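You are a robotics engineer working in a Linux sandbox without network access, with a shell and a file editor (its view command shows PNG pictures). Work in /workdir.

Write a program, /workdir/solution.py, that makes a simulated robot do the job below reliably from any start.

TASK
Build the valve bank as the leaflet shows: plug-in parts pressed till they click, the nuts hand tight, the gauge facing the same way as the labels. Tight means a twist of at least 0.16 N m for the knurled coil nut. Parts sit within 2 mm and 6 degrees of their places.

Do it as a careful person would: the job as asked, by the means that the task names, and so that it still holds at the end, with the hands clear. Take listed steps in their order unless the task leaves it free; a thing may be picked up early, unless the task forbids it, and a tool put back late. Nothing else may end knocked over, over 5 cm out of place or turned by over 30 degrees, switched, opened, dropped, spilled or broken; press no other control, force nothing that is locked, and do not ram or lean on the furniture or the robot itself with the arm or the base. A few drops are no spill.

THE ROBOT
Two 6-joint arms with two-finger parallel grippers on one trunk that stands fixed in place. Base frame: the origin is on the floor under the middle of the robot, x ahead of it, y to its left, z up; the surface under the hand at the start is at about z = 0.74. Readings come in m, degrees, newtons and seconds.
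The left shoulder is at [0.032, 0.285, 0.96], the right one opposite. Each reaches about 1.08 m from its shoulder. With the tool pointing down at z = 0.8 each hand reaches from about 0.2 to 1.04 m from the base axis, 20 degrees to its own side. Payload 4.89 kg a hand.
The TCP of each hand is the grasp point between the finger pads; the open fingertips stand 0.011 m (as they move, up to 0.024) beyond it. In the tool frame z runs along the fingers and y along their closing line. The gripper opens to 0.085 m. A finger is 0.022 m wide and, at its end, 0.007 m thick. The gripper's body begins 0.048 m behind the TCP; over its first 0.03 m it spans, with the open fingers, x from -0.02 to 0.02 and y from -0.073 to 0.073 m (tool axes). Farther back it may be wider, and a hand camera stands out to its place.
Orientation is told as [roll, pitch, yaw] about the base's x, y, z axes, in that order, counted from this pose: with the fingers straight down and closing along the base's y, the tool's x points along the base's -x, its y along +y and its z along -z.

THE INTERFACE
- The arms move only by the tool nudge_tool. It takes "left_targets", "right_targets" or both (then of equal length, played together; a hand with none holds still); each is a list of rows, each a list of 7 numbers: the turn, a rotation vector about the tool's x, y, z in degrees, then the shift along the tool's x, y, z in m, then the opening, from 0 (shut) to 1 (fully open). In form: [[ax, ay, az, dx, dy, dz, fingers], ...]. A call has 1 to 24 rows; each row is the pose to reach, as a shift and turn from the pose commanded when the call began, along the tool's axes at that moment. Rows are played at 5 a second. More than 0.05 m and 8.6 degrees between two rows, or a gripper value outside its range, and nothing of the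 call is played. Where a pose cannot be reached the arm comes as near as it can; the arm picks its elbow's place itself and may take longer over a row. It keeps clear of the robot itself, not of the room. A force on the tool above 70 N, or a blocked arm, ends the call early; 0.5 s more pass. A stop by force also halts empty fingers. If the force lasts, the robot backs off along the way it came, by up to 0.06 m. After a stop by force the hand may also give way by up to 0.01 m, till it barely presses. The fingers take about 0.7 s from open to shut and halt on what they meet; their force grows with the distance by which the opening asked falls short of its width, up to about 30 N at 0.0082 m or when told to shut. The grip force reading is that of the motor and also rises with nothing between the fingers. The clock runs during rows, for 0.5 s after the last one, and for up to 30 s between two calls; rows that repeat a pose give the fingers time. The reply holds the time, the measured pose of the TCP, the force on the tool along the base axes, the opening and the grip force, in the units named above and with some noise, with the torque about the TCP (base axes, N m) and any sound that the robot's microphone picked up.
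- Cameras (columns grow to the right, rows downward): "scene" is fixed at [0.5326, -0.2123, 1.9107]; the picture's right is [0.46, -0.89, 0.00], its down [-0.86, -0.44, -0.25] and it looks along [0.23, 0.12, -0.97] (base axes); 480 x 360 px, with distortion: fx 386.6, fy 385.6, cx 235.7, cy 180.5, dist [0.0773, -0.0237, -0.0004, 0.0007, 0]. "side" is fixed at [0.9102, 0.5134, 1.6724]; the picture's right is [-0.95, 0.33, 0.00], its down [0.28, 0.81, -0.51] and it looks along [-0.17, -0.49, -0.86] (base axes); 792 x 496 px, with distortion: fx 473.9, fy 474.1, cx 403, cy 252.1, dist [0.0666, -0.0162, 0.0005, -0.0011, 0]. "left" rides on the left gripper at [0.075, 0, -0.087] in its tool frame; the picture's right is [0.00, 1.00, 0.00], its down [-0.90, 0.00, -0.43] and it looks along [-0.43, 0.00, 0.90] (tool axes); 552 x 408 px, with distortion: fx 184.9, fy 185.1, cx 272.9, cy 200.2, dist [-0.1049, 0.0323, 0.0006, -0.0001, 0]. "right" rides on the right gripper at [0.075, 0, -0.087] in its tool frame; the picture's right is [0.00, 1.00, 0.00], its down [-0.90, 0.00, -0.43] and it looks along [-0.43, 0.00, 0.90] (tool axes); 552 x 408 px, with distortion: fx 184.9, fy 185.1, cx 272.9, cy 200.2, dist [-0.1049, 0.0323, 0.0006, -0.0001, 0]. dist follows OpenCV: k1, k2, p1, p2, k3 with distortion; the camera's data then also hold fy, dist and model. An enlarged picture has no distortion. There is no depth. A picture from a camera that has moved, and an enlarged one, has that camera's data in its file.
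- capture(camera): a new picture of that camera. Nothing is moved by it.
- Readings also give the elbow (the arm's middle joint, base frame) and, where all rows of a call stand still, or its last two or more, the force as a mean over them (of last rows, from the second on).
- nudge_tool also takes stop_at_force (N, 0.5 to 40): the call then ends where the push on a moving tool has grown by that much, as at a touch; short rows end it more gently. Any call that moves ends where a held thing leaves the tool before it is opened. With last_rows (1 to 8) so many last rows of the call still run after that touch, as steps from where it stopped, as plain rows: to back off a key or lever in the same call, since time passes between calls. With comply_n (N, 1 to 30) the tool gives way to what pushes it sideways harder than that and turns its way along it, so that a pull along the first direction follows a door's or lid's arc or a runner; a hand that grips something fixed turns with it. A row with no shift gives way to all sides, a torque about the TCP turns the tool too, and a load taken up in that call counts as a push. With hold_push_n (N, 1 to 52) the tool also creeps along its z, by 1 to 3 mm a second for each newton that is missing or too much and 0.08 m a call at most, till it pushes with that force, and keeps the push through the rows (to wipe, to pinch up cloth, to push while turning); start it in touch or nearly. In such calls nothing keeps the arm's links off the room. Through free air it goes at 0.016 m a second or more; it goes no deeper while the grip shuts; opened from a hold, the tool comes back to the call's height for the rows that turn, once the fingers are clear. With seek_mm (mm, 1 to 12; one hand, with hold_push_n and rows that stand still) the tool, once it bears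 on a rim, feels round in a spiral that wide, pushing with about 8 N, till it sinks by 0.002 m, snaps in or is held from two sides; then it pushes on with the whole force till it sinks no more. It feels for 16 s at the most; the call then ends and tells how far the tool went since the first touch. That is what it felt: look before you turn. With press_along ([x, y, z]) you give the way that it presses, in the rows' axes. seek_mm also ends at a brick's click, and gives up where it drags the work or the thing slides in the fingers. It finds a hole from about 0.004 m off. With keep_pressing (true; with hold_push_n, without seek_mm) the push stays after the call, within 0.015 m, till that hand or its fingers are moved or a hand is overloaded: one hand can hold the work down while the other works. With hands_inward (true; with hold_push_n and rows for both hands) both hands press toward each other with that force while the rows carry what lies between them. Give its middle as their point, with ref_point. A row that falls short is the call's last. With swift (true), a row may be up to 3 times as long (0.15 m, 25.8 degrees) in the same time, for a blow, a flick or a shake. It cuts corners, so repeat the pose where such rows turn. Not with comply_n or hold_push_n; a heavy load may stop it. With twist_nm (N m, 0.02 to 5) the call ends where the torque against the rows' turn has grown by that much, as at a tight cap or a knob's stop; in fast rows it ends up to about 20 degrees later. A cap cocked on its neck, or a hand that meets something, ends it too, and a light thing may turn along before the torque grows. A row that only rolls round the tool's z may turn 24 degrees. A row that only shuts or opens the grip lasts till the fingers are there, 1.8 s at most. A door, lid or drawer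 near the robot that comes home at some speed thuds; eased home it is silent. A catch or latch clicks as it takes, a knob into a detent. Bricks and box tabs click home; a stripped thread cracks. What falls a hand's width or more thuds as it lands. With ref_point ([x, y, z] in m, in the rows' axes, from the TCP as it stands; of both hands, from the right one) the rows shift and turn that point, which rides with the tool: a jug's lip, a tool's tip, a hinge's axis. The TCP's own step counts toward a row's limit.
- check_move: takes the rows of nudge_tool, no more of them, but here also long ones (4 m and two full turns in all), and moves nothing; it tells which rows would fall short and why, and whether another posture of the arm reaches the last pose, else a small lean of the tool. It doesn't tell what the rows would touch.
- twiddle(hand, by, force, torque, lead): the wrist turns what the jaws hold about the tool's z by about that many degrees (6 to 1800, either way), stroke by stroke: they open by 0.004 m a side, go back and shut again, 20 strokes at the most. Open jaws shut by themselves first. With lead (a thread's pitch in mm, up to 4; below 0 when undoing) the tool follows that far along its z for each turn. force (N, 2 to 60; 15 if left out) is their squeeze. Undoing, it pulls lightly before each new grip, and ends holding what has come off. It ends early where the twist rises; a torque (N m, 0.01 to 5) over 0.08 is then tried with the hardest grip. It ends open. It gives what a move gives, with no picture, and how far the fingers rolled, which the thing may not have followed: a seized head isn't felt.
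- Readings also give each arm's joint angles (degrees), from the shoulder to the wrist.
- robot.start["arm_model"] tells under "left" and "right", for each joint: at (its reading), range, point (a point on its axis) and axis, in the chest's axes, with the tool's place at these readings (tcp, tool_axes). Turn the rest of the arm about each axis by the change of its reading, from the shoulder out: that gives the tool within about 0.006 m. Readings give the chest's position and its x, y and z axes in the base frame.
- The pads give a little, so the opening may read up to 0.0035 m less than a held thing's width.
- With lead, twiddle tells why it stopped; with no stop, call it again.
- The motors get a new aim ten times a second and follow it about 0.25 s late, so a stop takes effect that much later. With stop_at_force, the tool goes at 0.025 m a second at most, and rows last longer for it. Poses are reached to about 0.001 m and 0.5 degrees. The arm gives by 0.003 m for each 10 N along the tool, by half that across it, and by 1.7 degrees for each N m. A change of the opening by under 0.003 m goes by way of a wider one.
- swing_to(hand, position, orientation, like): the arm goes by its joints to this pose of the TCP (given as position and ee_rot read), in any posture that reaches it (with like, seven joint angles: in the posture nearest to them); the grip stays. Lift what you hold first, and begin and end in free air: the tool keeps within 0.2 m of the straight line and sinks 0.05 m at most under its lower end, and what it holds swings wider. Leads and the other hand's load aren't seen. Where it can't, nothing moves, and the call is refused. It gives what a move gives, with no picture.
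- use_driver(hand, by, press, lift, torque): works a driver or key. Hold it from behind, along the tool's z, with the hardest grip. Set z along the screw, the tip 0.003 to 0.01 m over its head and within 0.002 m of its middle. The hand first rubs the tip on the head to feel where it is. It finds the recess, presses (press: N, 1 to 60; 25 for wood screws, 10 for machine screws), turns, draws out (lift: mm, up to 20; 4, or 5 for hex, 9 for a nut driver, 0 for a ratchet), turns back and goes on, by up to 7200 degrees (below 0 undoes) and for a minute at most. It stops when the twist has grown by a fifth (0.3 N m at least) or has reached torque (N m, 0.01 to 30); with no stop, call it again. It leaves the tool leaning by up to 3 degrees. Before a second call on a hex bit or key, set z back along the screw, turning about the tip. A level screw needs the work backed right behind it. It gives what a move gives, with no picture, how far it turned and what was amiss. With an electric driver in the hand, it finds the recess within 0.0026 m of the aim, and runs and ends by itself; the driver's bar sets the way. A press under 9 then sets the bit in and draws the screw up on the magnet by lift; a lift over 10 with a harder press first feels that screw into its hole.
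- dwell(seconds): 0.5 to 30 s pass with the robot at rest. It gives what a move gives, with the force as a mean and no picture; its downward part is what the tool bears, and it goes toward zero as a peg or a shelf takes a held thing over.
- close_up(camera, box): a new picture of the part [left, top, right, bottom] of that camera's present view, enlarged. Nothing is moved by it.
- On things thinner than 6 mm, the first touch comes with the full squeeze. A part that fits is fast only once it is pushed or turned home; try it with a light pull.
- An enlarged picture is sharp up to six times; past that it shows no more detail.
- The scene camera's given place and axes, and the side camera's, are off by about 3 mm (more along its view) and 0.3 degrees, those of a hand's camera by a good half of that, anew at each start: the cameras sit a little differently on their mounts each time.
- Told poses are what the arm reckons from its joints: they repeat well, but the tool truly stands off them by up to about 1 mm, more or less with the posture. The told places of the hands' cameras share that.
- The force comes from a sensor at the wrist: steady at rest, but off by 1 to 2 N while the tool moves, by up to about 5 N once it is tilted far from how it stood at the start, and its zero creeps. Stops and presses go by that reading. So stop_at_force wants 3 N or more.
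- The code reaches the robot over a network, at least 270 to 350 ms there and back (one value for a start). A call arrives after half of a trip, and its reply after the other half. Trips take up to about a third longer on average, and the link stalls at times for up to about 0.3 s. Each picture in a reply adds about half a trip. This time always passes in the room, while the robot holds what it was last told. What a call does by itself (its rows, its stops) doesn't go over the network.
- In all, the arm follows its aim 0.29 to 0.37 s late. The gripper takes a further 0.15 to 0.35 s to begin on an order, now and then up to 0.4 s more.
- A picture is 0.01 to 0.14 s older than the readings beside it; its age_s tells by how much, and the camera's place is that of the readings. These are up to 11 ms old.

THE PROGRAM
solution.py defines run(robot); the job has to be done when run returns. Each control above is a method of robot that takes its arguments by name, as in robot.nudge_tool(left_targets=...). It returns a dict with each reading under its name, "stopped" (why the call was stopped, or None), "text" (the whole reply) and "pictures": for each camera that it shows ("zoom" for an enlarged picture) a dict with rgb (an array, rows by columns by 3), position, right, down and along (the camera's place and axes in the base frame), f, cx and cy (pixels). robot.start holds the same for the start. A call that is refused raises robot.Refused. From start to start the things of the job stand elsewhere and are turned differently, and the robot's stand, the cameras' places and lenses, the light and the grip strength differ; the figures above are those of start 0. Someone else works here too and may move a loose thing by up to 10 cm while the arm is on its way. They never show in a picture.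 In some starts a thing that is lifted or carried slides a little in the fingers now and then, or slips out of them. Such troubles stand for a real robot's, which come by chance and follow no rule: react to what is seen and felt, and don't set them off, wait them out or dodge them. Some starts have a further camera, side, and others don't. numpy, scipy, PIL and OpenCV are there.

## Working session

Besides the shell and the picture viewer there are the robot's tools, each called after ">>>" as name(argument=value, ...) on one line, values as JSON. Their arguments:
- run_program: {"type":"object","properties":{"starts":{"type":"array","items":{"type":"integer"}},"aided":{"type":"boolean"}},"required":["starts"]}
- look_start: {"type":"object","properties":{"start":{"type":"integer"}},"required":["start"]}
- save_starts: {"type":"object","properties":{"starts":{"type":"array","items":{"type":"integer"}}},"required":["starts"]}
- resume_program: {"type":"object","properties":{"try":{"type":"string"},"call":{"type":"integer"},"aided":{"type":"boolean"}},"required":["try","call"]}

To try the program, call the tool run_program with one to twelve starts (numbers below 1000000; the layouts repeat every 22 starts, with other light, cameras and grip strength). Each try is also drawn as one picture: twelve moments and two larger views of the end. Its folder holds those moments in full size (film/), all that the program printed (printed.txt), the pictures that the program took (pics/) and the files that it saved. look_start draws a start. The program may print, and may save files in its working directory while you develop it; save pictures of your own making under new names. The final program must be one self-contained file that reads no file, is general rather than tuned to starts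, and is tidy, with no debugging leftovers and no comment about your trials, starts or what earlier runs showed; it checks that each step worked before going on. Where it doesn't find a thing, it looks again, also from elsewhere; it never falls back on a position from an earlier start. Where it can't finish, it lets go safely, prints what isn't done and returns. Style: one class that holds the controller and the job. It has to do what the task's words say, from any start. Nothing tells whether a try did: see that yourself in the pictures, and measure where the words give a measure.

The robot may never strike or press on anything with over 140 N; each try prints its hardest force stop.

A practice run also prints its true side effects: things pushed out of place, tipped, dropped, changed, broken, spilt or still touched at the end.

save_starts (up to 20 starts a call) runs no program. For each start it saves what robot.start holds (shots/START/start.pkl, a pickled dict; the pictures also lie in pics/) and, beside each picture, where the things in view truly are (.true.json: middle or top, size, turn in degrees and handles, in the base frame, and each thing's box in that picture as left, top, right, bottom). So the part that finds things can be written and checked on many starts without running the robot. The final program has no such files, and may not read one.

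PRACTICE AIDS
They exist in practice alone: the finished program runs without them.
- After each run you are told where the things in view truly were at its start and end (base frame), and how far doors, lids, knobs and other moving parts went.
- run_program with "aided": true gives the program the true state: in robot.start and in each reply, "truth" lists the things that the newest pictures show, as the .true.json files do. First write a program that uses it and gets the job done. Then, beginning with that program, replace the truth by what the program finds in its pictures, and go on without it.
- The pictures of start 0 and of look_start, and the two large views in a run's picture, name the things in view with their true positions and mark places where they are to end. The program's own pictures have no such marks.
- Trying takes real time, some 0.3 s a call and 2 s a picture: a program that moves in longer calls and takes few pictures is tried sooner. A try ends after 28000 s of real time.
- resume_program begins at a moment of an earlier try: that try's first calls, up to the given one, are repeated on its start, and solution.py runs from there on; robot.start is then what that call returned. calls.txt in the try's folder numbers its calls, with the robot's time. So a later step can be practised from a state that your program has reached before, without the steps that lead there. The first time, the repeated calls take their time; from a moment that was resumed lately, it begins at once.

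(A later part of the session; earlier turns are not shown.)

View /workdir/v.png

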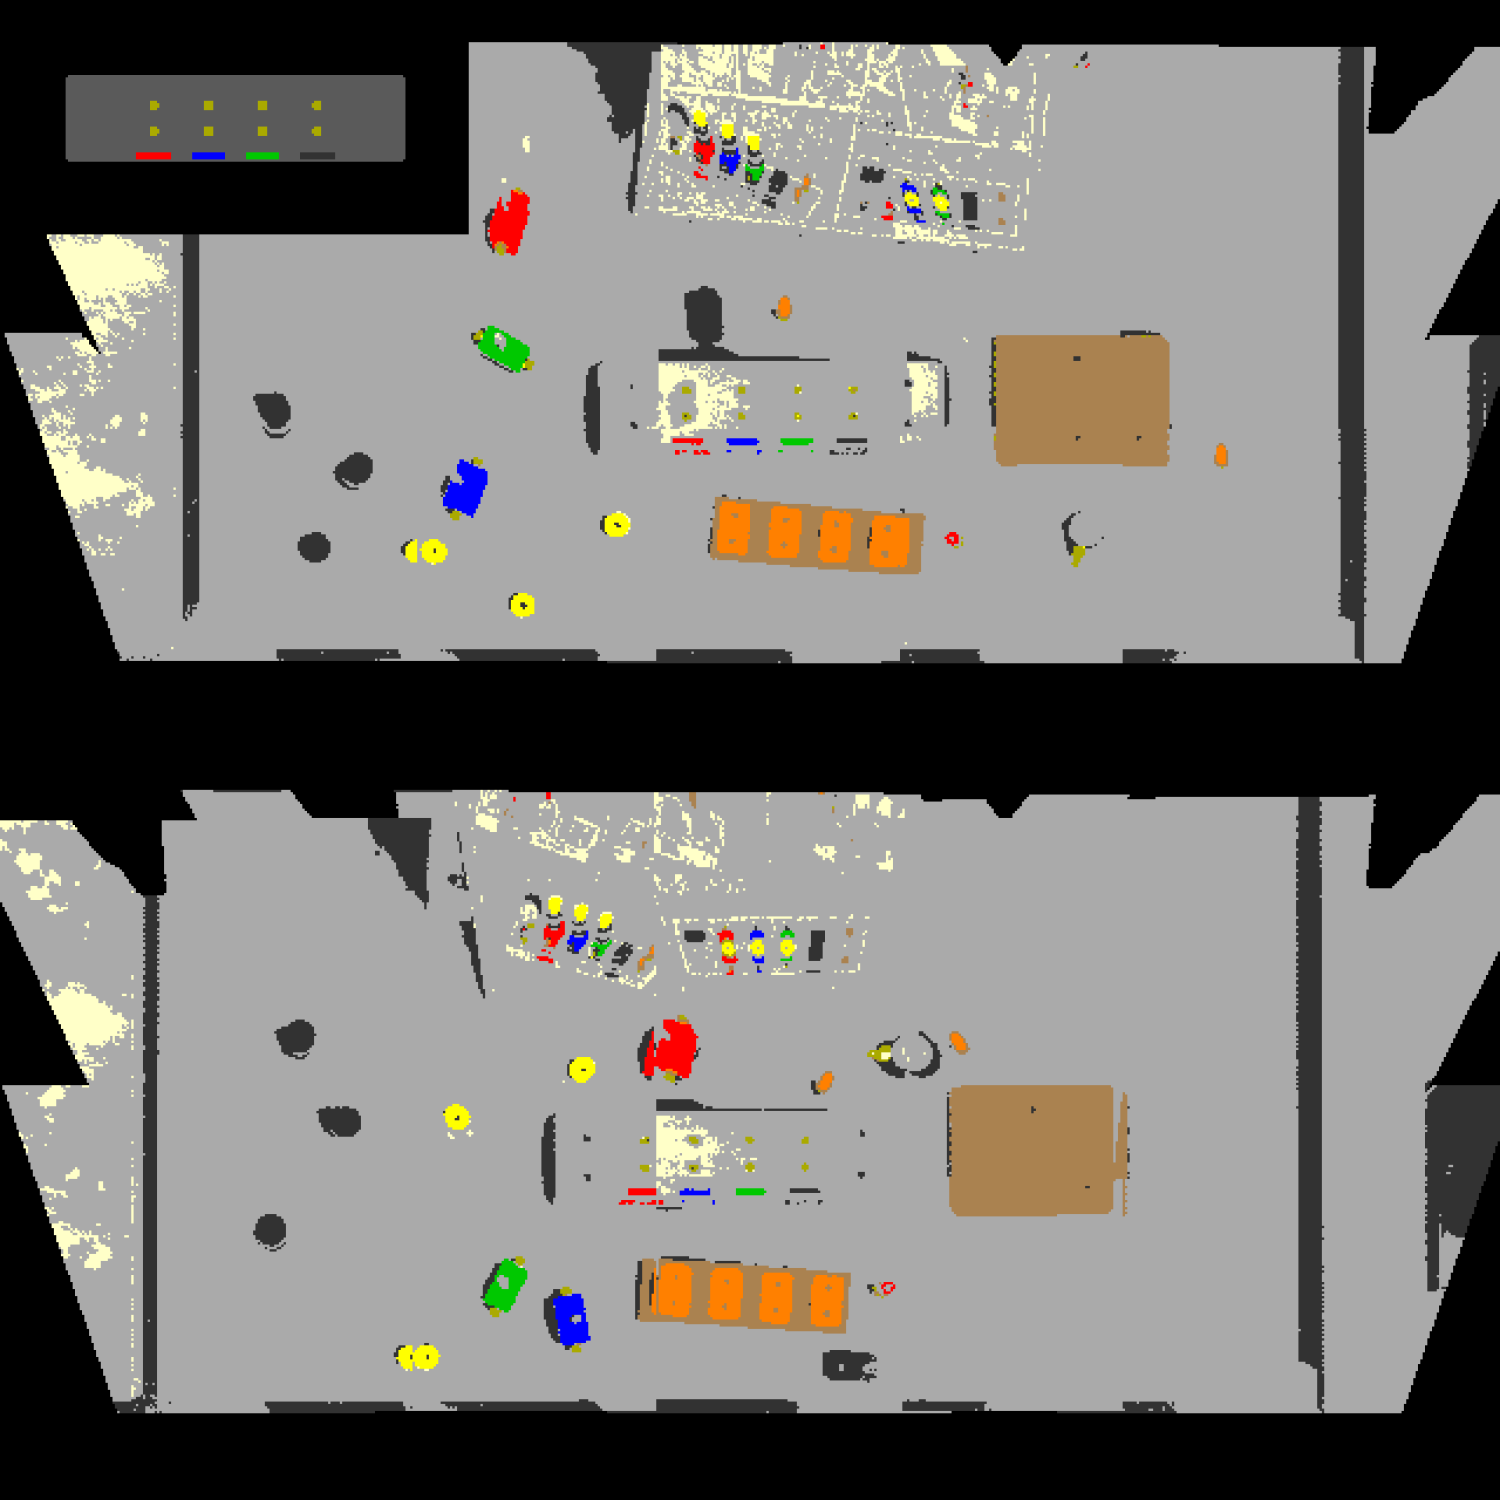

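```bash
cd /workdir && ls -la . src && cat src/a_geom.py src/b_shapes.py
```

```text
.:
total 7748
drwxr-xr-x  8 agent agent    4096 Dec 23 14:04 .
drwxr-xr-x 22 root  root     4096 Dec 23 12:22 ..
-rw-r--r--  1 agent agent    1804 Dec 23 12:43 b2.py
-rw-r--r--  1 agent agent    4473 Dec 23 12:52 b3.py
-rw-r--r--  1 agent agent    1299 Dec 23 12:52 b6.py
-rw-r--r--  1 agent agent    2177 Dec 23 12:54 b8.py
-rw-r--r--  1 agent agent    3244 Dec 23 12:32 base.py
-rw-r--r--  1 agent agent    2300 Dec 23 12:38 body.py
-rw-r--r--  1 agent agent    3344 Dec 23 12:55 bundle.py
-rw-r--r--  1 agent agent     278 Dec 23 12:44 cams.pkl
-rw-r--r--  1 agent agent     390 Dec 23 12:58 dev.py
-rw-r--r--  1 agent agent    1724 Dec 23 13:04 e1.py
-rw-r--r--  1 agent agent    1243 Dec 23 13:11 e2.py
-rw-r--r--  1 agent agent    2626 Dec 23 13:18 e3.py
-rw-r--r--  1 agent agent    1900 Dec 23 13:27 e4.py
-rw-r--r--  1 agent agent    1428 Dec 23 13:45 e5.py
-rw-r--r--  1 agent agent    1026 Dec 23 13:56 e6.py
-rw-r--r--  1 agent agent    5817 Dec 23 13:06 exp.py
-rw-r--r--  1 agent agent     926 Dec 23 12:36 grid.py
-rw-r--r--  1 agent agent    1352 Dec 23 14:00 lib.py
-rwxr-xr-x  1 agent agent     102 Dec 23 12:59 mk.sh
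-rw-r--r--  1 agent agent     754 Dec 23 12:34 mont.py
drwxr-xr-x  2 agent agent    4096 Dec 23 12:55 old
-rw-r--r--  1 agent agent     254 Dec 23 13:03 om.py
drwxr-xr-x  2 agent agent    4096 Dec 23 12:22 pics
-rwxr-xr-x  1 agent agent     158 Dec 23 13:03 pr.sh
drwxr-xr-x 35 agent agent    4096 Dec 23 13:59 runs
drwxr-xr-x 24 agent agent    4096 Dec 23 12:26 shots
-rw-r--r--  1 agent agent   26278 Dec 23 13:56 solution.py
drwxr-xr-x  2 agent agent    4096 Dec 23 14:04 src
drwxr-xr-x  3 agent agent    4096 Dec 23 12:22 start0
-rw-r--r--  1 agent agent    1247 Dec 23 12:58 t1.py
-rw-r--r--  1 agent agent    1349 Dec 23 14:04 t2.py
-rw-r--r--  1 agent agent    1237 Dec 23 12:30 util.py
-rw-r--r--  1 agent agent  279495 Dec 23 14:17 v.png
-rw-r--r--  1 agent agent 4171994 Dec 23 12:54 v2.png
-rw-r--r--  1 agent agent 3303563 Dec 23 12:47 v3.png

src:
total 40
drwxr-xr-x 2 agent agent 4096 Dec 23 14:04 .
drwxr-xr-x 8 agent agent 4096 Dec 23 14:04 ..
-rw-r--r-- 1 agent agent 7428 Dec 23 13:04 a_geom.py
-rw-r--r-- 1 agent agent 2935 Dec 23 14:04 b_shapes.py
-rw-r--r-- 1 agent agent 4006 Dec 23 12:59 c_arm.py
-rw-r--r-- 1 agent agent 5029 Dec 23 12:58 d_view.py
-rw-r--r-- 1 agent agent 7497 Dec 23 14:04 e_find.py
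"""Builds the valve bank of the leaflet: gaskets, valves, blanking block, coils, nuts, silencers, coupling, gauge.

Lengths are in metres and angles in degrees, except that shapes are drawn in millimetres. A pose is a 4 x 4 matrix.
"""
from functools import lru_cache
from itertools import product
from types import SimpleNamespace as Record

import cv2
import numpy as np
from scipy.spatial import ConvexHull
from scipy.spatial.transform import Rotation

MM = 1e-3
X, Y, Z = np.eye(3)


# ---------------------------------------------------------------- poses

def shift(x=0.0, y=0.0, z=0.0):
    pose = np.eye(4)
    pose[:3, 3] = x, y, z
    return pose


def turn(axis, degrees=1):
    pose = np.eye(4)
    pose[:3, :3] = Rotation.from_rotvec(np.asarray(axis, float) * degrees, degrees=True).as_matrix()
    return pose


def frame(y, z, origin=(0, 0, 0)):
    """The pose with this z axis whose y axis is as near to y as it can be."""
    pose = shift(*origin)
    x = unit(np.cross(y, z))
    pose[:3, :3] = np.stack([x, np.cross(unit(z), x), unit(z)], 1)
    return pose


def inverse(pose):
    back = np.eye(4)
    back[:3, :3] = pose[:3, :3].T
    back[:3, 3] = -pose[:3, :3].T @ pose[:3, 3]
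    return back


def carry(pose, points):
    return points @ pose[:3, :3].T + pose[:3, 3]


def moved(pose, offset):
    return shift(*offset) @ pose


def turned(pose, rotation, about=None):
    """The pose turned by a rotation vector in base axes about a point, by default its own origin."""
    about = pose[:3, 3] if about is None else about
    return shift(*about) @ turn(rotation) @ shift(*-about) @ pose


def rotation_between(a, b):
    """The rotation vector in base axes that turns pose a like pose b."""
    return Rotation.from_matrix(b[:3, :3] @ a[:3, :3].T).as_rotvec(degrees=True)


def blend(a, b, share):
    return moved(turned(a, rotation_between(a, b) * share), (b - a)[:3, 3] * share)


def heading(vector):
    return np.degrees(np.arctan2(vector[..., 1], vector[..., 0]))


def toward(degrees):
    return np.array([np.cos(np.radians(degrees)), np.sin(np.radians(degrees)), 0])


def wrap(degrees, period=360):
    return (degrees + period / 2) % period - period / 2


def length(vector):
    return np.linalg.norm(vector, axis=-1)


def unit(vector):
    return np.asarray(vector) / (length(vector)[..., None] + 1e-12)


def angle_of(cosine):
    return np.degrees(np.arccos(np.clip(cosine, -1, 1)))


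# ---------------------------------------------------------------- shapes

def circle(radius, z, x=0, y=0, sides=32):
    angle = np.linspace(0, 2 * np.pi, sides, endpoint=False)
    return np.stack([x + radius * np.cos(angle), y + radius * np.sin(angle), np.full(sides, z)], 1)


def rectangle(half_x, half_y, z, x=0, y=0, radius=0):
    angles = np.radians([0, 30, 60, 90] if radius else [0])
    return np.array([(x + sx * (half_x - radius) + radius * np.cos(angle + k * np.pi / 2),
                      y + sy * (half_y - radius) + radius * np.sin(angle + k * np.pi / 2), z)
                     for k, (sx, sy) in enumerate([(1, 1), (-1, 1), (-1, -1), (1, -1)]) for angle in angles])


def lathe(*profile, x=0, y=0, sides=32):
    return np.vstack([circle(radius, z, x, y, sides) for radius, z in profile])


def slab(half_x, half_y, low, high, radius=0, bevel=0):
    levels = [(bevel, low), (0, low + bevel), (0, high - bevel), (bevel, high)]
    return np.vstack([rectangle(half_x - cut, half_y - cut, z, radius=max(radius - cut, 0)) for cut, z in levels])


def box(xs, ys, zs):
    return np.array(list(product(xs, ys, zs)), float)


def along_x(corners, z):
    """Lays a solid that was drawn along z along x, at the height z."""
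    return corners[:, [2, 0, 1]] + [0, 0, z]


def edge_samples(corners, hull):
    """Ends, face normals and sharpness of each edge of a convex solid."""
    normals = hull.equations[:, :3]
    return [(*corners[np.intersect1d(hull.simplices[face], hull.simplices[other])], normals[face], normals[other],
             normals[face] @ normals[other] < 0.3)
            for face, others in enumerate(hull.neighbors) for other in others[others > face]
            if normals[face] @ normals[other] < 0.9999]


def skin_samples(corners, hull, spacing):
    """Evenly spread points on a convex solid, each followed by the normal there."""
    samples = []
    for face, plane in zip(corners[hull.simplices], hull.equations):
        steps = int(length(face - np.roll(face, 1, 0)).max() / spacing * 1.5) + 1
        shares = np.array([(a, b, steps - a - b) for a in range(steps + 1) for b in range(steps + 1 - a)]) / steps
        samples.append(np.hstack([shares @ face, np.tile(plane[:3], (len(shares), 1))]))
    samples = np.vstack(samples)
    return samples[np.unique(np.round(samples[:, :3] / spacing), axis=0, return_index=True)[1]]


def shape(*solids, marks=(), spacing=1.0):
    """A rigid thing made of (colour, corners) convex solids and flat outlines, with samples of its edges and skin."""
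    made = Record(colours=[colour for colour, _ in solids], corners=[], planes=[])
    edges, skin = [], []
    for number, (_, corners) in enumerate(solids):
        hull = ConvexHull(corners)
        made.corners.append(corners[hull.vertices] * MM)
        made.planes.append(np.unique(hull.equations.round(5), axis=0) * [1, 1, 1, MM])
        edges += edge_samples(corners, hull)
        skin.append(np.pad(skin_samples(corners, hull, 2.5 * spacing), ((0, 0), (0, 1)), constant_values=number))
    for outline in marks:
        normal = unit(np.cross(outline[1] - outline[0], outline[2] - outline[1]))
        edges += [(a, b, normal, normal, True) for a, b in zip(outline, np.roll(outline, -1, 0))]
    samples = []
    for a, b, first, second, sharp in edges:
        count = int(np.ceil(length(b - a) / spacing))
        samples += [(*(a + (b - a) * (k + 0.5) / count) * MM, *unit(b - a), *first, *second, sharp,
                     length(b - a) / count / spacing) for k in range(count)]
    samples, skin = np.array(samples), np.vstack(skin)
    made.points, made.tangents, made.first, made.second = np.split(samples[:, :12], 4, axis=1)
    made.sharp, made.weights = samples[:, 12] > 0, samples[:, 13]
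    skin = skin[depth_in(made, skin[:, :3] * MM + skin[:, 3:6] * 0.2 * MM) < 0]
    made.skin, made.normals, made.solid = skin[:, :3] * MM, skin[:, 3:6], skin[:, 6].astype(int)
    made.hull = np.vstack(made.corners)
    made.middle = (made.hull.min(0) + made.hull.max(0)) / 2
    made.radius = length(made.hull - made.middle).max()
    return made


def depth_in(form, points):
    """How deep the points lie inside the shape; below zero outside."""
    return -np.min([(points @ planes[:, :3].T + planes[:, 3]).max(-1) for planes in form.planes], 0)


def hides(form, points, eye, margin):
    """Which points lie behind the shape, grown by the margin, as seen from the eye, all in the shape's frame."""
    hidden = np.zeros(len(points), bool)
    for planes in form.planes:
        if (planes[:, :3] @ eye + planes[:, 3]).max() < 0.01:
            continue
        depth = points @ planes[:, :3].T + planes[:, 3] - margin
        rate = (eye - points) @ planes[:, :3].T
        crossing = -depth / np.where(np.abs(rate) < 1e-12, 1e-12, rate)
        enters = np.where(rate < 0, crossing, 0).max(1)
        leaves = np.where(rate >= 0, crossing, 1).min(1)
        hidden |= np.maximum(enters, 0) < np.minimum(leaves, 1)
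    return hidden


# ---------------------------------------------------------------- the things of the job

STEM = ("brass", lathe((2.9, 0), (3.9, 1.2), (3.9, 11)))
STATIONS = {"red": 87, "blue": 29, "green": -29, "dark": -87}
PORTS = {"silencer": [(22, -148), (-22, -148)], "coupling": [(-24, 146)], "gauge": [(18, 146)]}


def manifold_shape():
    pins = [(x, y) for x in (-14, 14) for y in STATIONS.values()]
    labels = [(colour, box((-43.5, -36.5), (y - 17, y + 17), (0, 0.1))) for colour, y in STATIONS.items()]
    plates = [(colour, box((-45.1, -45), (y - 20, y + 20), (-19.5, -6.7))) for colour, y in STATIONS.items()]
    return shape(("metal", slab(45, 180, -26, 0, 4, 0.9)), *labels, *plates,
                 *[("brass", lathe((3.9, 0), (3.9, 9.5), (2.6, 11), x=x, y=y, sides=24)) for x, y in pins],
                 marks=[circle(1.85, 11, x, y, 16) for x, y in pins], spacing=1.5)


def valve_shape(colour):
    fittings = [("brass", along_x(lathe((6.3, side * a), (6.3, side * b), sides=6)[:, [1, 0, 2]], 15))
                for side in (-1, 1) for a, b in ((26, 29), (32.5, 36))]
    return shape((colour, slab(26, 15, 0, 26, 2, 0.6)), ("metal", lathe((5, 26), (5, 55))),
                 ("metal", lathe((4, 55), (4, 65.5), (2.8, 67))), *fittings)


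TABLE = 0.74
MANIFOLD = manifold_shape()
RACK = shape(("wood", slab(35, 110, 0, 8)), *[("wood", box((-27, 27), (y - 8, y + 8), (8, 17))) for y in (-84, -28, 28, 84)],
             spacing=2)
HOLDER = shape(("wood", slab(65, 90, 0, 18, 3)), spacing=2)
LEAFLET = shape(("cream", np.array([(x, y, z) for y in (-210, 210) for x, z in ((0, 0), (160, 0), (160, 268))])), spacing=4)
SHAPES = {
    "gasket": shape(("orange", slab(27, 16, 0, 3, 4)),
                    marks=[circle(4.63, z, x, sides=24)[::way] for x in (-14, 14) for z, way in ((3, 1), (0, -1))]),
    **{colour + " valve": valve_shape(colour) for colour in ("red", "blue", "green")},
    "blanking block": shape(("dark", slab(26, 15, 0, 16, 2, 0.6)), marks=[circle(3, 16, x, sides=16) for x in (-14, 14)]),
    "coil": shape(("dark", lathe((15, 0), (16, 1), (16, 8))), ("metal", lathe((16.1, 8), (16.1, 22))),
                  ("dark", lathe((16, 22), (16, 29), (15, 30)))),
    "nut": shape(("yellow", lathe((12.3, 0), (12.8, 0.5), (12.8, 11.5), (12.3, 12))), marks=[circle(5.3, 12)]),
    "silencer": shape(STEM, ("brass", lathe((9.1, 11), (9.1, 18), sides=6)),
                      ("orange", lathe((7.45, 18), (7.45, 30.2), (5.1, 42), (4.1, 43)))),
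    "coupling": shape(STEM, ("brass", lathe((9.3, 11), (9.3, 19.7), sides=6)), ("metal", lathe((7.15, 19.7), (7.15, 32))),
                      ("red", lathe((7, 32), (7, 35.7))), marks=[circle(3.1, 35.7)]),
    "gauge": shape(STEM, ("brass", lathe((7, 11), (7, 22), sides=6)),
                   ("dark", along_x(lathe((19.1, -8.1), (20.9, -6.6), (20.9, 13), (20.3, 13.7)), 42)),
                   ("light", along_x(lathe((18.6, -8.3), (18.6, -8.1)), 42))),
}
```

```bash
cd /workdir && cat src/c_arm.py src/d_view.py
```

```text
# ---------------------------------------------------------------- the arms and grippers

SIDES = {"left": 1, "right": -1}
OTHER = {"left": "right", "right": "left"}
DOWN = np.diag([-1.0, 1, -1, 1])
CAMERA = shift(0.0751, 0, -0.0874) @ turn(Y, -25.52) @ turn(Z, 90)
FULL_GAP = 0.0853
SHOULDER = np.array([0.06, 0.42, 0.96])
UPPER_ARM, FOREARM, WRIST_ASIDE, WRIST_AHEAD, WRIST_TO_TCP = 0.425, 0.392, 0.134, 0.1, 0.242


def tip_reach(gap):
    """How far the fingertips stand beyond the TCP at this opening."""
    return np.sqrt(0.0575 ** 2 - (0.037 - (FULL_GAP - gap) / 2) ** 2) - 0.0332


def pad_solids(gap):
    inner, tip = gap / 2 / MM, tip_reach(gap) / MM
    outline = [(11, tip - 37.4)] + [(5.9 + 5.1 * np.cos(a), tip - 5.1 + 5.1 * np.sin(a)) for a in np.linspace(0, np.pi / 2, 5)]
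    return [("dark", np.array([(way * x, side * y, z) for y in (inner, inner + 6.55) for way in (-1, 1) for x, z in outline]))
            for side in (-1, 1)]


@lru_cache(maxsize=None)
def gripper(gap_mm):
    """The gripper with its camera, in the tool frame."""
    inner, tip = gap_mm / 2, tip_reach(gap_mm * MM) / MM
    elbow_y, elbow_z = np.interp(gap_mm, (0, 34, 85), (55, 61, 66)), np.interp(gap_mm, (0, 34, 85), (-66, -74, -90))
    finger = [(11, [(inner, tip), (inner + 7, tip), (inner, tip - 38), (inner + 7, tip - 38)]),
              (8, [(inner + 7, tip - 5), (inner + 12.5, tip - 8), (inner + 7, tip - 40), (inner + 13.5, tip - 40)]),
              (13.5, [(inner + 7, tip - 38), (inner + 28, tip - 46), (inner + 32, tip - 52), (inner + 7, tip - 54),
                      (elbow_y + 7, elbow_z + 3), (elbow_y + 5, elbow_z - 7), (30, -90)]),
              (19.5, [(inner + 1, tip - 41), (inner + 12, tip - 39), (inner + 14, tip - 47), (7, -80), (19, -86)])]
    solids = [np.array([(x, side * y, z) for x in (-half, half) for y, z in outline])
              for half, outline in finger for side in (-1, 1)]
    solids += [np.vstack([box((-16, 16), (-21, 21), (-48,)), box((-20, 20), (-42, 42), (-78, -98))]),
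               lathe((38, -96), (40, -200), sides=12), box((-58, -30), (-19, 19), (-82, -126)),
               np.array([(x, y, z) for y in (-22, 22) for x, z in ((65, -92), (87, -82), (100, -108), (77, -120))]),
               box((36, 70), (-8, 8), (-102, -129))]
    return shape(*[("dark", corners) for corners in solids], spacing=2.8)


def posture(hand, poses):
    """How the arm stands for each of the tool poses, with its elbow up."""
    side = SIDES[hand]
    shoulder = SHOULDER * [1, side, 1]
    axis = poses[..., :3, 2]
    wrist = poses[..., :3, 3] - WRIST_TO_TCP * axis
    away = wrist - shoulder
    swing = np.radians(heading(away)) + side * np.arcsin(np.minimum(WRIST_ASIDE / length(away[..., :2]), 1))
    ahead = np.stack([np.cos(swing), np.sin(swing), np.zeros_like(swing)], -1)
    aside = np.cross(Z, ahead)
    outward = unit(np.cross(axis, aside))
    reach = wrist - WRIST_AHEAD * outward - shoulder
    span = np.hypot((reach * ahead).sum(-1), reach[..., 2])
    bend = angle_of((span ** 2 - UPPER_ARM ** 2 - FOREARM ** 2) / (2 * UPPER_ARM * FOREARM))
    rise = np.arctan2(reach[..., 2], (reach * ahead).sum(-1)) + np.radians(bend) * FOREARM / (UPPER_ARM + FOREARM)
    elbow = shoulder + UPPER_ARM * (np.cos(rise)[..., None] * ahead + np.sin(rise)[..., None] * Z)
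    roll = np.degrees(np.arctan2((poses[..., :3, 1] * outward).sum(-1), -(poses[..., :3, 0] * outward).sum(-1)))
    return Record(bend=bend, roll=roll, lean=90 - angle_of((axis * aside).sum(-1)), wrist=wrist, outward=outward,
                  knuckle=shoulder + reach, outer=side * aside, elbow=elbow, ahead=ahead)


def reachable(hand, poses, least_bend=14):
    arm = posture(hand, poses)
    return (arm.bend > least_bend) & (arm.bend < 150) & (np.abs(arm.roll) < 170) & (np.abs(arm.lean) < 62)


def with_roll(hand, pose, roll):
    """The pose rolled about the tool's axis till the arm's last joint stands at this angle."""
    return pose @ turn(Z, roll - posture(hand, pose).roll)


# ---------------------------------------------------------------- pictures

def camera_pose(picture):
    return frame(picture["down"], picture["along"], picture["position"])


def make_view(picture, pose):
    """An enlarged picture, which has no distortion, taken from the pose."""
    rgb = np.asarray(picture["rgb"])
    tone = cv2.GaussianBlur(np.log(rgb.astype(np.float32) + 40), (0, 0), 0.8)
    brightness = tone.mean(2, keepdims=True)
    return Record(pose=pose, eye=pose[:3, 3], rgb=rgb, size=np.array(rgb.shape[1::-1]), blockers=[],
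                  focal=np.array([picture["f"], picture.get("fy", picture["f"])]),
                  centre=np.array([picture["cx"], picture["cy"]]), tone=0.8 * brightness + 2.2 * (tone - brightness))


def project(view, points):
    local = (points - view.pose[:3, 3]) @ view.pose[:3, :3]
    return local[..., :2] / np.maximum(local[..., 2:], MM) * view.focal + view.centre


def in_picture(view, pixels, border=0):
    return ((pixels >= border) & (pixels < view.size - 1 - border)).all(-1)


def unblocked(view, points, margin=1.2 * MM):
    clear = np.ones(len(points), bool)
    for form, pose in view.blockers:
        back = inverse(pose)
        clear &= ~hides(form, carry(back, points), carry(back, view.eye), margin)
    return clear


def model_edges(view, form, pose):
    """The shape's outlines and sharp edges as they would show: points, pixels, normals in the picture, weights."""
    eye = carry(inverse(pose), view.eye)
    sight = eye - form.points
    first, second = (form.first * sight).sum(1) > 0, (form.second * sight).sum(1) > 0
    index = np.flatnonzero((first != second) | (first & form.sharp))
    index = index[in_picture(view, project(view, carry(pose, form.points[index])), 4)]
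    index = index[~hides(form, form.points[index], eye, -0.15 * MM)]
    index = index[unblocked(view, carry(pose, form.points[index]))]
    points = carry(pose, form.points[index])
    pixels = project(view, points)
    along = project(view, points + form.tangents[index] @ pose[:3, :3].T * 1e-4) - pixels
    across_sight = length(np.cross(form.tangents[index], unit(sight[index])))
    return points, pixels, unit(along[:, ::-1] * [1, -1]), form.weights[index] * across_sight


def picture_edges(view, pixels, normals, reach):
    """How far along each normal the picture's nearest clear edge lies, and how much it counts (0 to 1)."""
    steps = np.arange(-int(reach) - 3, int(reach) + 4)
    line = pixels[:, None] + steps[:, None] * normals[:, None]
    side = normals[:, None, ::-1] * [1, -1]
    profile = sum(cv2.remap(view.tone, (line + k * side).astype(np.float32), None, cv2.INTER_LINEAR,
                            borderMode=cv2.BORDER_REPLICATE) for k in (-1.5, 0, 1.5)) / 3
    slope = length(profile[:, 2:] - profile[:, :-2]) / 2
    a, b, c = slope[:, :-2], slope[:, 1:-1], slope[:, 2:]
    merit = np.where((b >= a) & (b > c), b * np.exp(-0.5 * (steps[2:-2] / reach) ** 2), 0)
    best = merit.argmax(1)
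    a, b, c, merit = (values[np.arange(len(best)), best] for values in (a, b, c, merit))
    offset = steps[2:-2][best] + np.clip(0.5 * (a - c) / np.minimum(a - 2 * b + c, -1e-6), -0.5, 0.5)
    return offset, np.clip((np.where(merit > 0, b, 0) - 0.02) / 0.05, 0, 1)


def fit(views, form, pose, spread, axes=np.eye(4), reaches=(10, 6, 4, 3, 2, 2)):
    """Moves the pose till the shape's edges lie on those of the pictures.

    spread is how far it may be off along and about the given axes (mm and degrees). Returns the pose and the share
    of its edges that were found.
    """
    freedom = np.kron(np.eye(2), axes[:3, :3].T) * np.array(spread, float)[:, None]
    total, share = np.zeros(6), 0.0
    for reach in reaches:
        pivot = carry(pose, form.middle)
        rates, offsets, strengths, weights = [], [], [], []
        for view in views:
            points, pixels, normals, weight = model_edges(view, form, pose)
            if len(points):
                motion = freedom[:, None, :3] * MM + np.cross(np.radians(freedom[:, None, 3:]), points - pivot)
                rates.append(((project(view, points + motion * 1e-3) - pixels) * normals).sum(-1).T * 1e3)
                offset, strength = picture_edges(view, pixels, normals, reach)
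                offsets.append(offset), strengths.append(strength), weights.append(weight)
        if not rates:
            return pose, 0.0
        rates, offsets, strengths, weights = map(np.concatenate, (rates, offsets, strengths, weights))
        step = np.zeros(6)
        for _ in range(6):
            trust = weights * strengths / (1 + ((offsets - rates @ step) / (reach / 3)) ** 2) / (2 * reach)
            step = np.linalg.solve(rates.T @ (rates * trust[:, None]) + np.eye(6), rates.T @ (trust * offsets) - total)
        total += step
        change = step @ freedom
        pose = moved(turned(pose, change[3:], pivot), change[:3] * MM)
        share = (weights * np.sqrt(strengths) * (np.abs(offsets - rates @ step) < 1.5)).sum() / weights.sum()
    return pose, share
```

```bash
cd /workdir && cat src/e_find.py lib.py t2.py dev.py mk.sh
```

```text
# ---------------------------------------------------------------- telling things by colour and outline

HUES = {"cream": (45, 95, 0.09), "wood": (22, 38, 0.3), "red": (-15, 12, 0.45), "orange": (12, 29, 0.6),
        "brass": (38, 50, 0.35), "yellow": (50, 66, 0.42), "green": (100, 160, 0.45), "blue": (223, 250, 0.45)}
PAINT = {name: number for number, name in enumerate(["hidden", "metal", "light", "dark", *HUES])}
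VIVID = [PAINT[name] for name in ("red", "orange", "brass", "yellow", "green", "blue")]


def bench_colour(views):
    """The colour that one camera gives the grey bench, which fills most of its views."""
    pixels = np.vstack([view.rgb[::4, ::4].reshape(-1, 3) for view in views]).astype(float) + 1
    tints = pixels / pixels.mean(1, keepdims=True)
    return np.median(pixels[length(tints - np.median(tints, 0)) < 0.06], 0)


def paints(view, bench):
    """The number of the paint in each pixel."""
    balanced = cv2.GaussianBlur((view.rgb / bench).astype(np.float32), (0, 0), 0.8)
    hue, saturation, value = cv2.split(cv2.cvtColor(balanced, cv2.COLOR_RGB2HSV))
    found = np.where(value < 0.58, PAINT["dark"], PAINT["light"]).astype(np.uint8)
    for name, (low, high, least) in HUES.items():
        dimmest = {"cream": 0.9, "wood": 0.45}.get(name, 0.3)
        found[((hue - low) % 360 < high - low) & (saturation > least) & (value > dimmest)] = PAINT[name]
    for form, pose in view.blockers:
        found[silhouette(view, form, pose, 3)] = PAINT["hidden"]
    return found


def render(view, form, pose, corner=(0, 0), size=None):
    """The paints of a shape as the view would show them, in a window of the picture."""
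    canvas = np.zeros(tuple(view.size if size is None else size)[::-1], np.uint8)
    solids = [carry(pose, corners) for corners in form.corners]
    for number in np.argsort([-length(corners.mean(0) - view.eye) for corners in solids]):
        if ((solids[number] - view.eye) @ view.pose[:3, 2]).min() > 0.01:
            outline = cv2.convexHull(((project(view, solids[number]) - corner) * 16).astype(np.int32))
            cv2.fillConvexPoly(canvas, outline, PAINT[form.colours[number]], shift=4)
    return canvas


def grown(mask, pixels):
    disc = cv2.getStructuringElement(cv2.MORPH_ELLIPSE, (2 * abs(pixels) + 1,) * 2)
    return (cv2.dilate if pixels > 0 else cv2.erode)(mask.astype(np.uint8), disc) > 0


def silhouette(view, form, pose, margin=0):
    return grown(render(view, form, pose), margin)


def on_level(view, pixels, height):
    """Where the pixels' lines of sight meet a level plane."""
    rays = np.concatenate([(pixels - view.centre) / view.focal, np.ones_like(pixels[..., :1])], -1) @ view.pose[:3, :3].T
    return view.eye + rays * (height - view.eye[2]) / np.minimum(rays[..., 2:], -1e-3)


def match(view, paint, form, pose, leeway=(0, 0)):
    """Slides the shape over its level, by up to so many pixels, to where the paints suit it best.

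    Returns that pose, how well they suit (up to 1) and how many pixels that accounts for.
    """
    middle = carry(pose, form.middle)
    rim = int(max(2, 3 * MM * view.focal[0] / ((middle - view.eye) @ view.pose[:3, 2])))
    outline = project(view, carry(pose, form.hull))
    corner = np.floor(outline.min(0)).astype(int) - rim - 2
    size = np.minimum(np.ceil(outline.max(0)).astype(int) + rim + 3 - corner, 2 * view.size)
    drawn = render(view, form, pose, corner, size)
    around = grown(drawn, rim + 1) & ~grown(drawn, 1)
    leeway = np.array(leeway, int)
    window = cv2.warpAffine(paint, np.hstack([np.eye(2), (leeway - corner)[:, None]]), tuple(size + 2 * leeway),
                            flags=cv2.INTER_NEAREST)
    painted = drawn > PAINT["metal"]
    layers = [(window == PAINT["hidden"], 0.4 * painted)]
    for number in np.unique(drawn[painted]):
        seen = (window == number) | ((window == PAINT["cream"]) & (number == PAINT["light"]))
        layers.append((seen, (drawn == number) - 0.6 * around * (number != PAINT["light"])))
    merit = sum(cv2.matchTemplate(np.float32(seen), np.float32(wanted), cv2.TM_CCORR) for seen, wanted in layers)
    _, best, _, where = cv2.minMaxLoc(merit)
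    place = on_level(view, project(view, middle) + where - leeway, middle[2])
    return moved(pose, place - middle), best / max(painted.sum(), 1), best


def resting(form, down, place, yaw=0):
    """The shape's pose with this side down and its middle above the place."""
    up = -unit(down)
    pose = turn(Z, yaw) @ inverse(frame(Y if abs(up[1]) < 0.7 else Z, up))
    return moved(pose, place - [*carry(pose, form.middle)[:2], carry(pose, form.hull)[:, 2].min()])


def mosaic(views, height):
    """The paints of all views laid out on a level, and a view from far above that shows them so."""
    plan = Record(pose=frame(-X, -Z, (0.88, -0.15, height + 20)), size=np.array([640, 320]), focal=np.full(2, 8000.0))
    plan.eye, plan.centre = plan.pose[:3, 3], plan.size / 2
    points = on_level(plan, np.indices(plan.size).T.astype(float), height)
    paint, nearest = np.zeros(points.shape[:2], np.uint8), np.full(points.shape[:2], np.inf)
    for view in views:
        seen = cv2.remap(view.paint, project(view, points).astype(np.float32), None, cv2.INTER_NEAREST)
        distance = np.where(seen > 0, length(points - view.eye), np.inf)
        paint, nearest = np.where(distance < nearest, seen, paint), np.minimum(distance, nearest)
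    return plan, paint


def largest_patch(mask):
    """The pixels of the convex outline of the mask's largest patch."""
    outlines = cv2.findContours(mask.astype(np.uint8), cv2.RETR_EXTERNAL, cv2.CHAIN_APPROX_SIMPLE)[0]
    return cv2.convexHull(max(outlines, key=cv2.contourArea)) if outlines else None


def find_fixture(views, form, base, level, yaws):
    """The pose of a large thing whose origin is at the height base and whose paints lie near the level."""
    plan, paint = mosaic(views, level)
    paint[paint == PAINT["hidden"]] = PAINT["metal"]
    if "wood" in form.colours:
        paint[paint == PAINT["orange"]] = PAINT["wood"]
    start = shift(*plan.eye[:2], base)
    pose, suits, _ = max((match(plan, paint, form, start @ turn(Z, yaw), plan.size / 2) for yaw in yaws),
                         key=lambda found: found[1])
    pose, share = fit(views, form, pose, (8, 8, 0.5, 0, 0, 4), reaches=(12, 8, 6, 4, 3, 2))
    print('   %.2f %.2f'%(suits,share),end='')
    return pose if suits > 0.3 and share > 0.2 else None


def find_bench(views):
    """The corners of the bench top."""
    plan, paint = mosaic(views, TABLE)
    return on_level(plan, largest_patch(grown(grown(paint == PAINT["light"], -4), 4))[:, 0].astype(float), TABLE)


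def find_leaflet(views, bench, manifold):
    """The leaflet's pose, from the edge on which it stands."""
    plan, paint = mosaic(views, TABLE)
    on_bench = cv2.fillConvexPoly(np.zeros_like(paint), project(plan, bench).astype(np.int32), 1) > 0
    sheet = (paint == PAINT["cream"]) & grown(on_bench, -6) & ~silhouette(plan, MANIFOLD, manifold, 14)
    patch = largest_patch(grown(grown(grown(grown(sheet, -1), 7), -12), 6))
    if patch is None:
        return None
    corners = on_level(plan, cv2.approxPolyDP(patch, 4, True)[:, 0].astype(float), TABLE)
    a, b = max(zip(corners, np.roll(corners, 1, 0)), key=lambda ends: abs(ends[0][1] - ends[1][1]) - 2 * sum(ends)[0])
    pose = shift(*(a + b) / 2) @ turn(Z, wrap(heading(b - a) - 90, 180))
    return fit(views, LEAFLET, pose, (8, 15, 0, 0, 0, 2), reaches=(12, 8, 6, 4, 3))[0]
import glob,pickle,sys,time,os
for f in sorted(glob.glob('/workdir/src/[a-f]_*.py')): exec(compile(open(f).read(),f,'exec'))
exec(open('/workdir/dev.py').read())
from util import truth
def survey(i):
    out=[]
    for d in pickle.load(open(glob.glob(f'/workdir/runs/01[34]_start{i}/survey.pkl')[0],'rb')):
        v=make_view(d['pic'],d['pose']); v.tool=d['tool']; v.hand=d['hand']; v.blockers=[(gripper(85),d['tool'])]; out.append(v)
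    return out
def tile(ims,cols,path='/workdir/v.png',w=None):
    ims=list(ims)
    if w: ims=[cv2.resize(i,(w,int(w*i.shape[0]/i.shape[1])),interpolation=cv2.INTER_AREA) for i in ims]
    ims=[cv2.resize(i,ims[0].shape[1::-1]) for i in ims]
    while len(ims)%cols: ims.append(ims[0]*0)
    cv2.imwrite(path,np.vstack([np.hstack(ims[i:i+cols]) for i in range(0,len(ims),cols)]))
def ortho_of(vs,z=0.74,res=0.002,get=lambda v:v.rgb):
    xs=np.arange(1.25,0.5,-res); ys=np.arange(0.62,-0.92,-res)
    P=np.stack([*np.meshgrid(xs,ys,indexing='ij'),np.full((len(xs),len(ys)),z)],-1)
    best=np.full(P.shape[:2],9.); out=np.zeros(P.shape,np.uint8)
    for v in vs:
        px=project(v,P); ok=in_picture(v,px)&(px[...,1]<v.size[1]-45); d=np.where(ok,length((P-v.eye)[...,:2]),9)
        im=cv2.remap(get(v),px.astype(np.float32),None,cv2.INTER_LINEAR); m=d<best; out[m]=im[m]; best=np.minimum(best,d)
    return out
from lib import *
COL=np.array([(0,0,0),(90,90,90),(170,170,170),(50,50,50),(200,255,255),(80,130,170),(0,0,255),(0,128,255),(0,170,170),(0,255,255),(0,200,0),(255,0,0)],np.uint8)
def prep(i):
    vs=survey(i)
    for h in SIDES:
        b=bench_colour([v for v in vs if v.hand==h])
        for v in vs:
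            if v.hand==h: v.paint=paints(v,b); v.bench=b
    return vs
if __name__=='__main__':
  ims=[]; out={}
  for i in range(22):
    t=time.time(); vs=prep(i)
    M=find_fixture(vs,MANIFOLD,TABLE+0.028,TABLE+0.028,range(-42,43,3))
    R=find_fixture(vs,RACK,TABLE,TABLE+0.012,range(-90,90,6)); H=find_fixture(vs,HOLDER,TABLE,TABLE+0.018,range(-90,90,6))
    B=find_bench(vs); L=find_leaflet(vs,B,M)
    plan,p=mosaic(vs,TABLE); im=COL[p].copy()
    cv2.polylines(im,[project(plan,B).astype(np.int32)],True,(255,0,255),1)
    s='%2d'%i
    for f,T in((MANIFOLD,M),(RACK,R),(HOLDER,H),(LEAFLET,L)):
        if T is None: s+=' NONE'; continue
        cv2.polylines(im,[cv2.convexHull(project(plan,carry(T,f.hull)).astype(np.int32))],True,(255,0,255),1)
        s+=' | %.0f %.0f %.1f %.1f %.2f'%(*T[:3,3]*1000,heading(T[:3,0]),fit(vs,f,T,[0]*6,reaches=(2,))[1])
    print(s,'%.1fs'%(time.time()-t)); cv2.putText(im,str(i),(5,30),0,1,(0,255,255),2); ims.append(im); out[i]=(M,R,H,L,B)
  tile(ims,4,w=490); pickle.dump(out,open('fix.pkl','wb'))
def draw(view,form,pose,im=None,s=2,col=(0,255,255)):
    if im is None: im=cv2.resize(view.rgb[:,:,::-1],None,fx=s,fy=s,interpolation=cv2.INTER_CUBIC)
    _,px,_,_=model_edges(view,form,pose)
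    for u in px: cv2.circle(im,(int(round(((u[0]+.5)*s-.5)*16)),int(round(((u[1]+.5)*s-.5)*16))),10,col,-1,cv2.LINE_AA,4)
    return im
np.set_printoptions(precision=2,suppress=True,linewidth=170)
#!/bin/sh
cat src/a_geom.py src/b_shapes.py src/c_arm.py src/d_view.py dev.py exp.py $1 > solution.py
```

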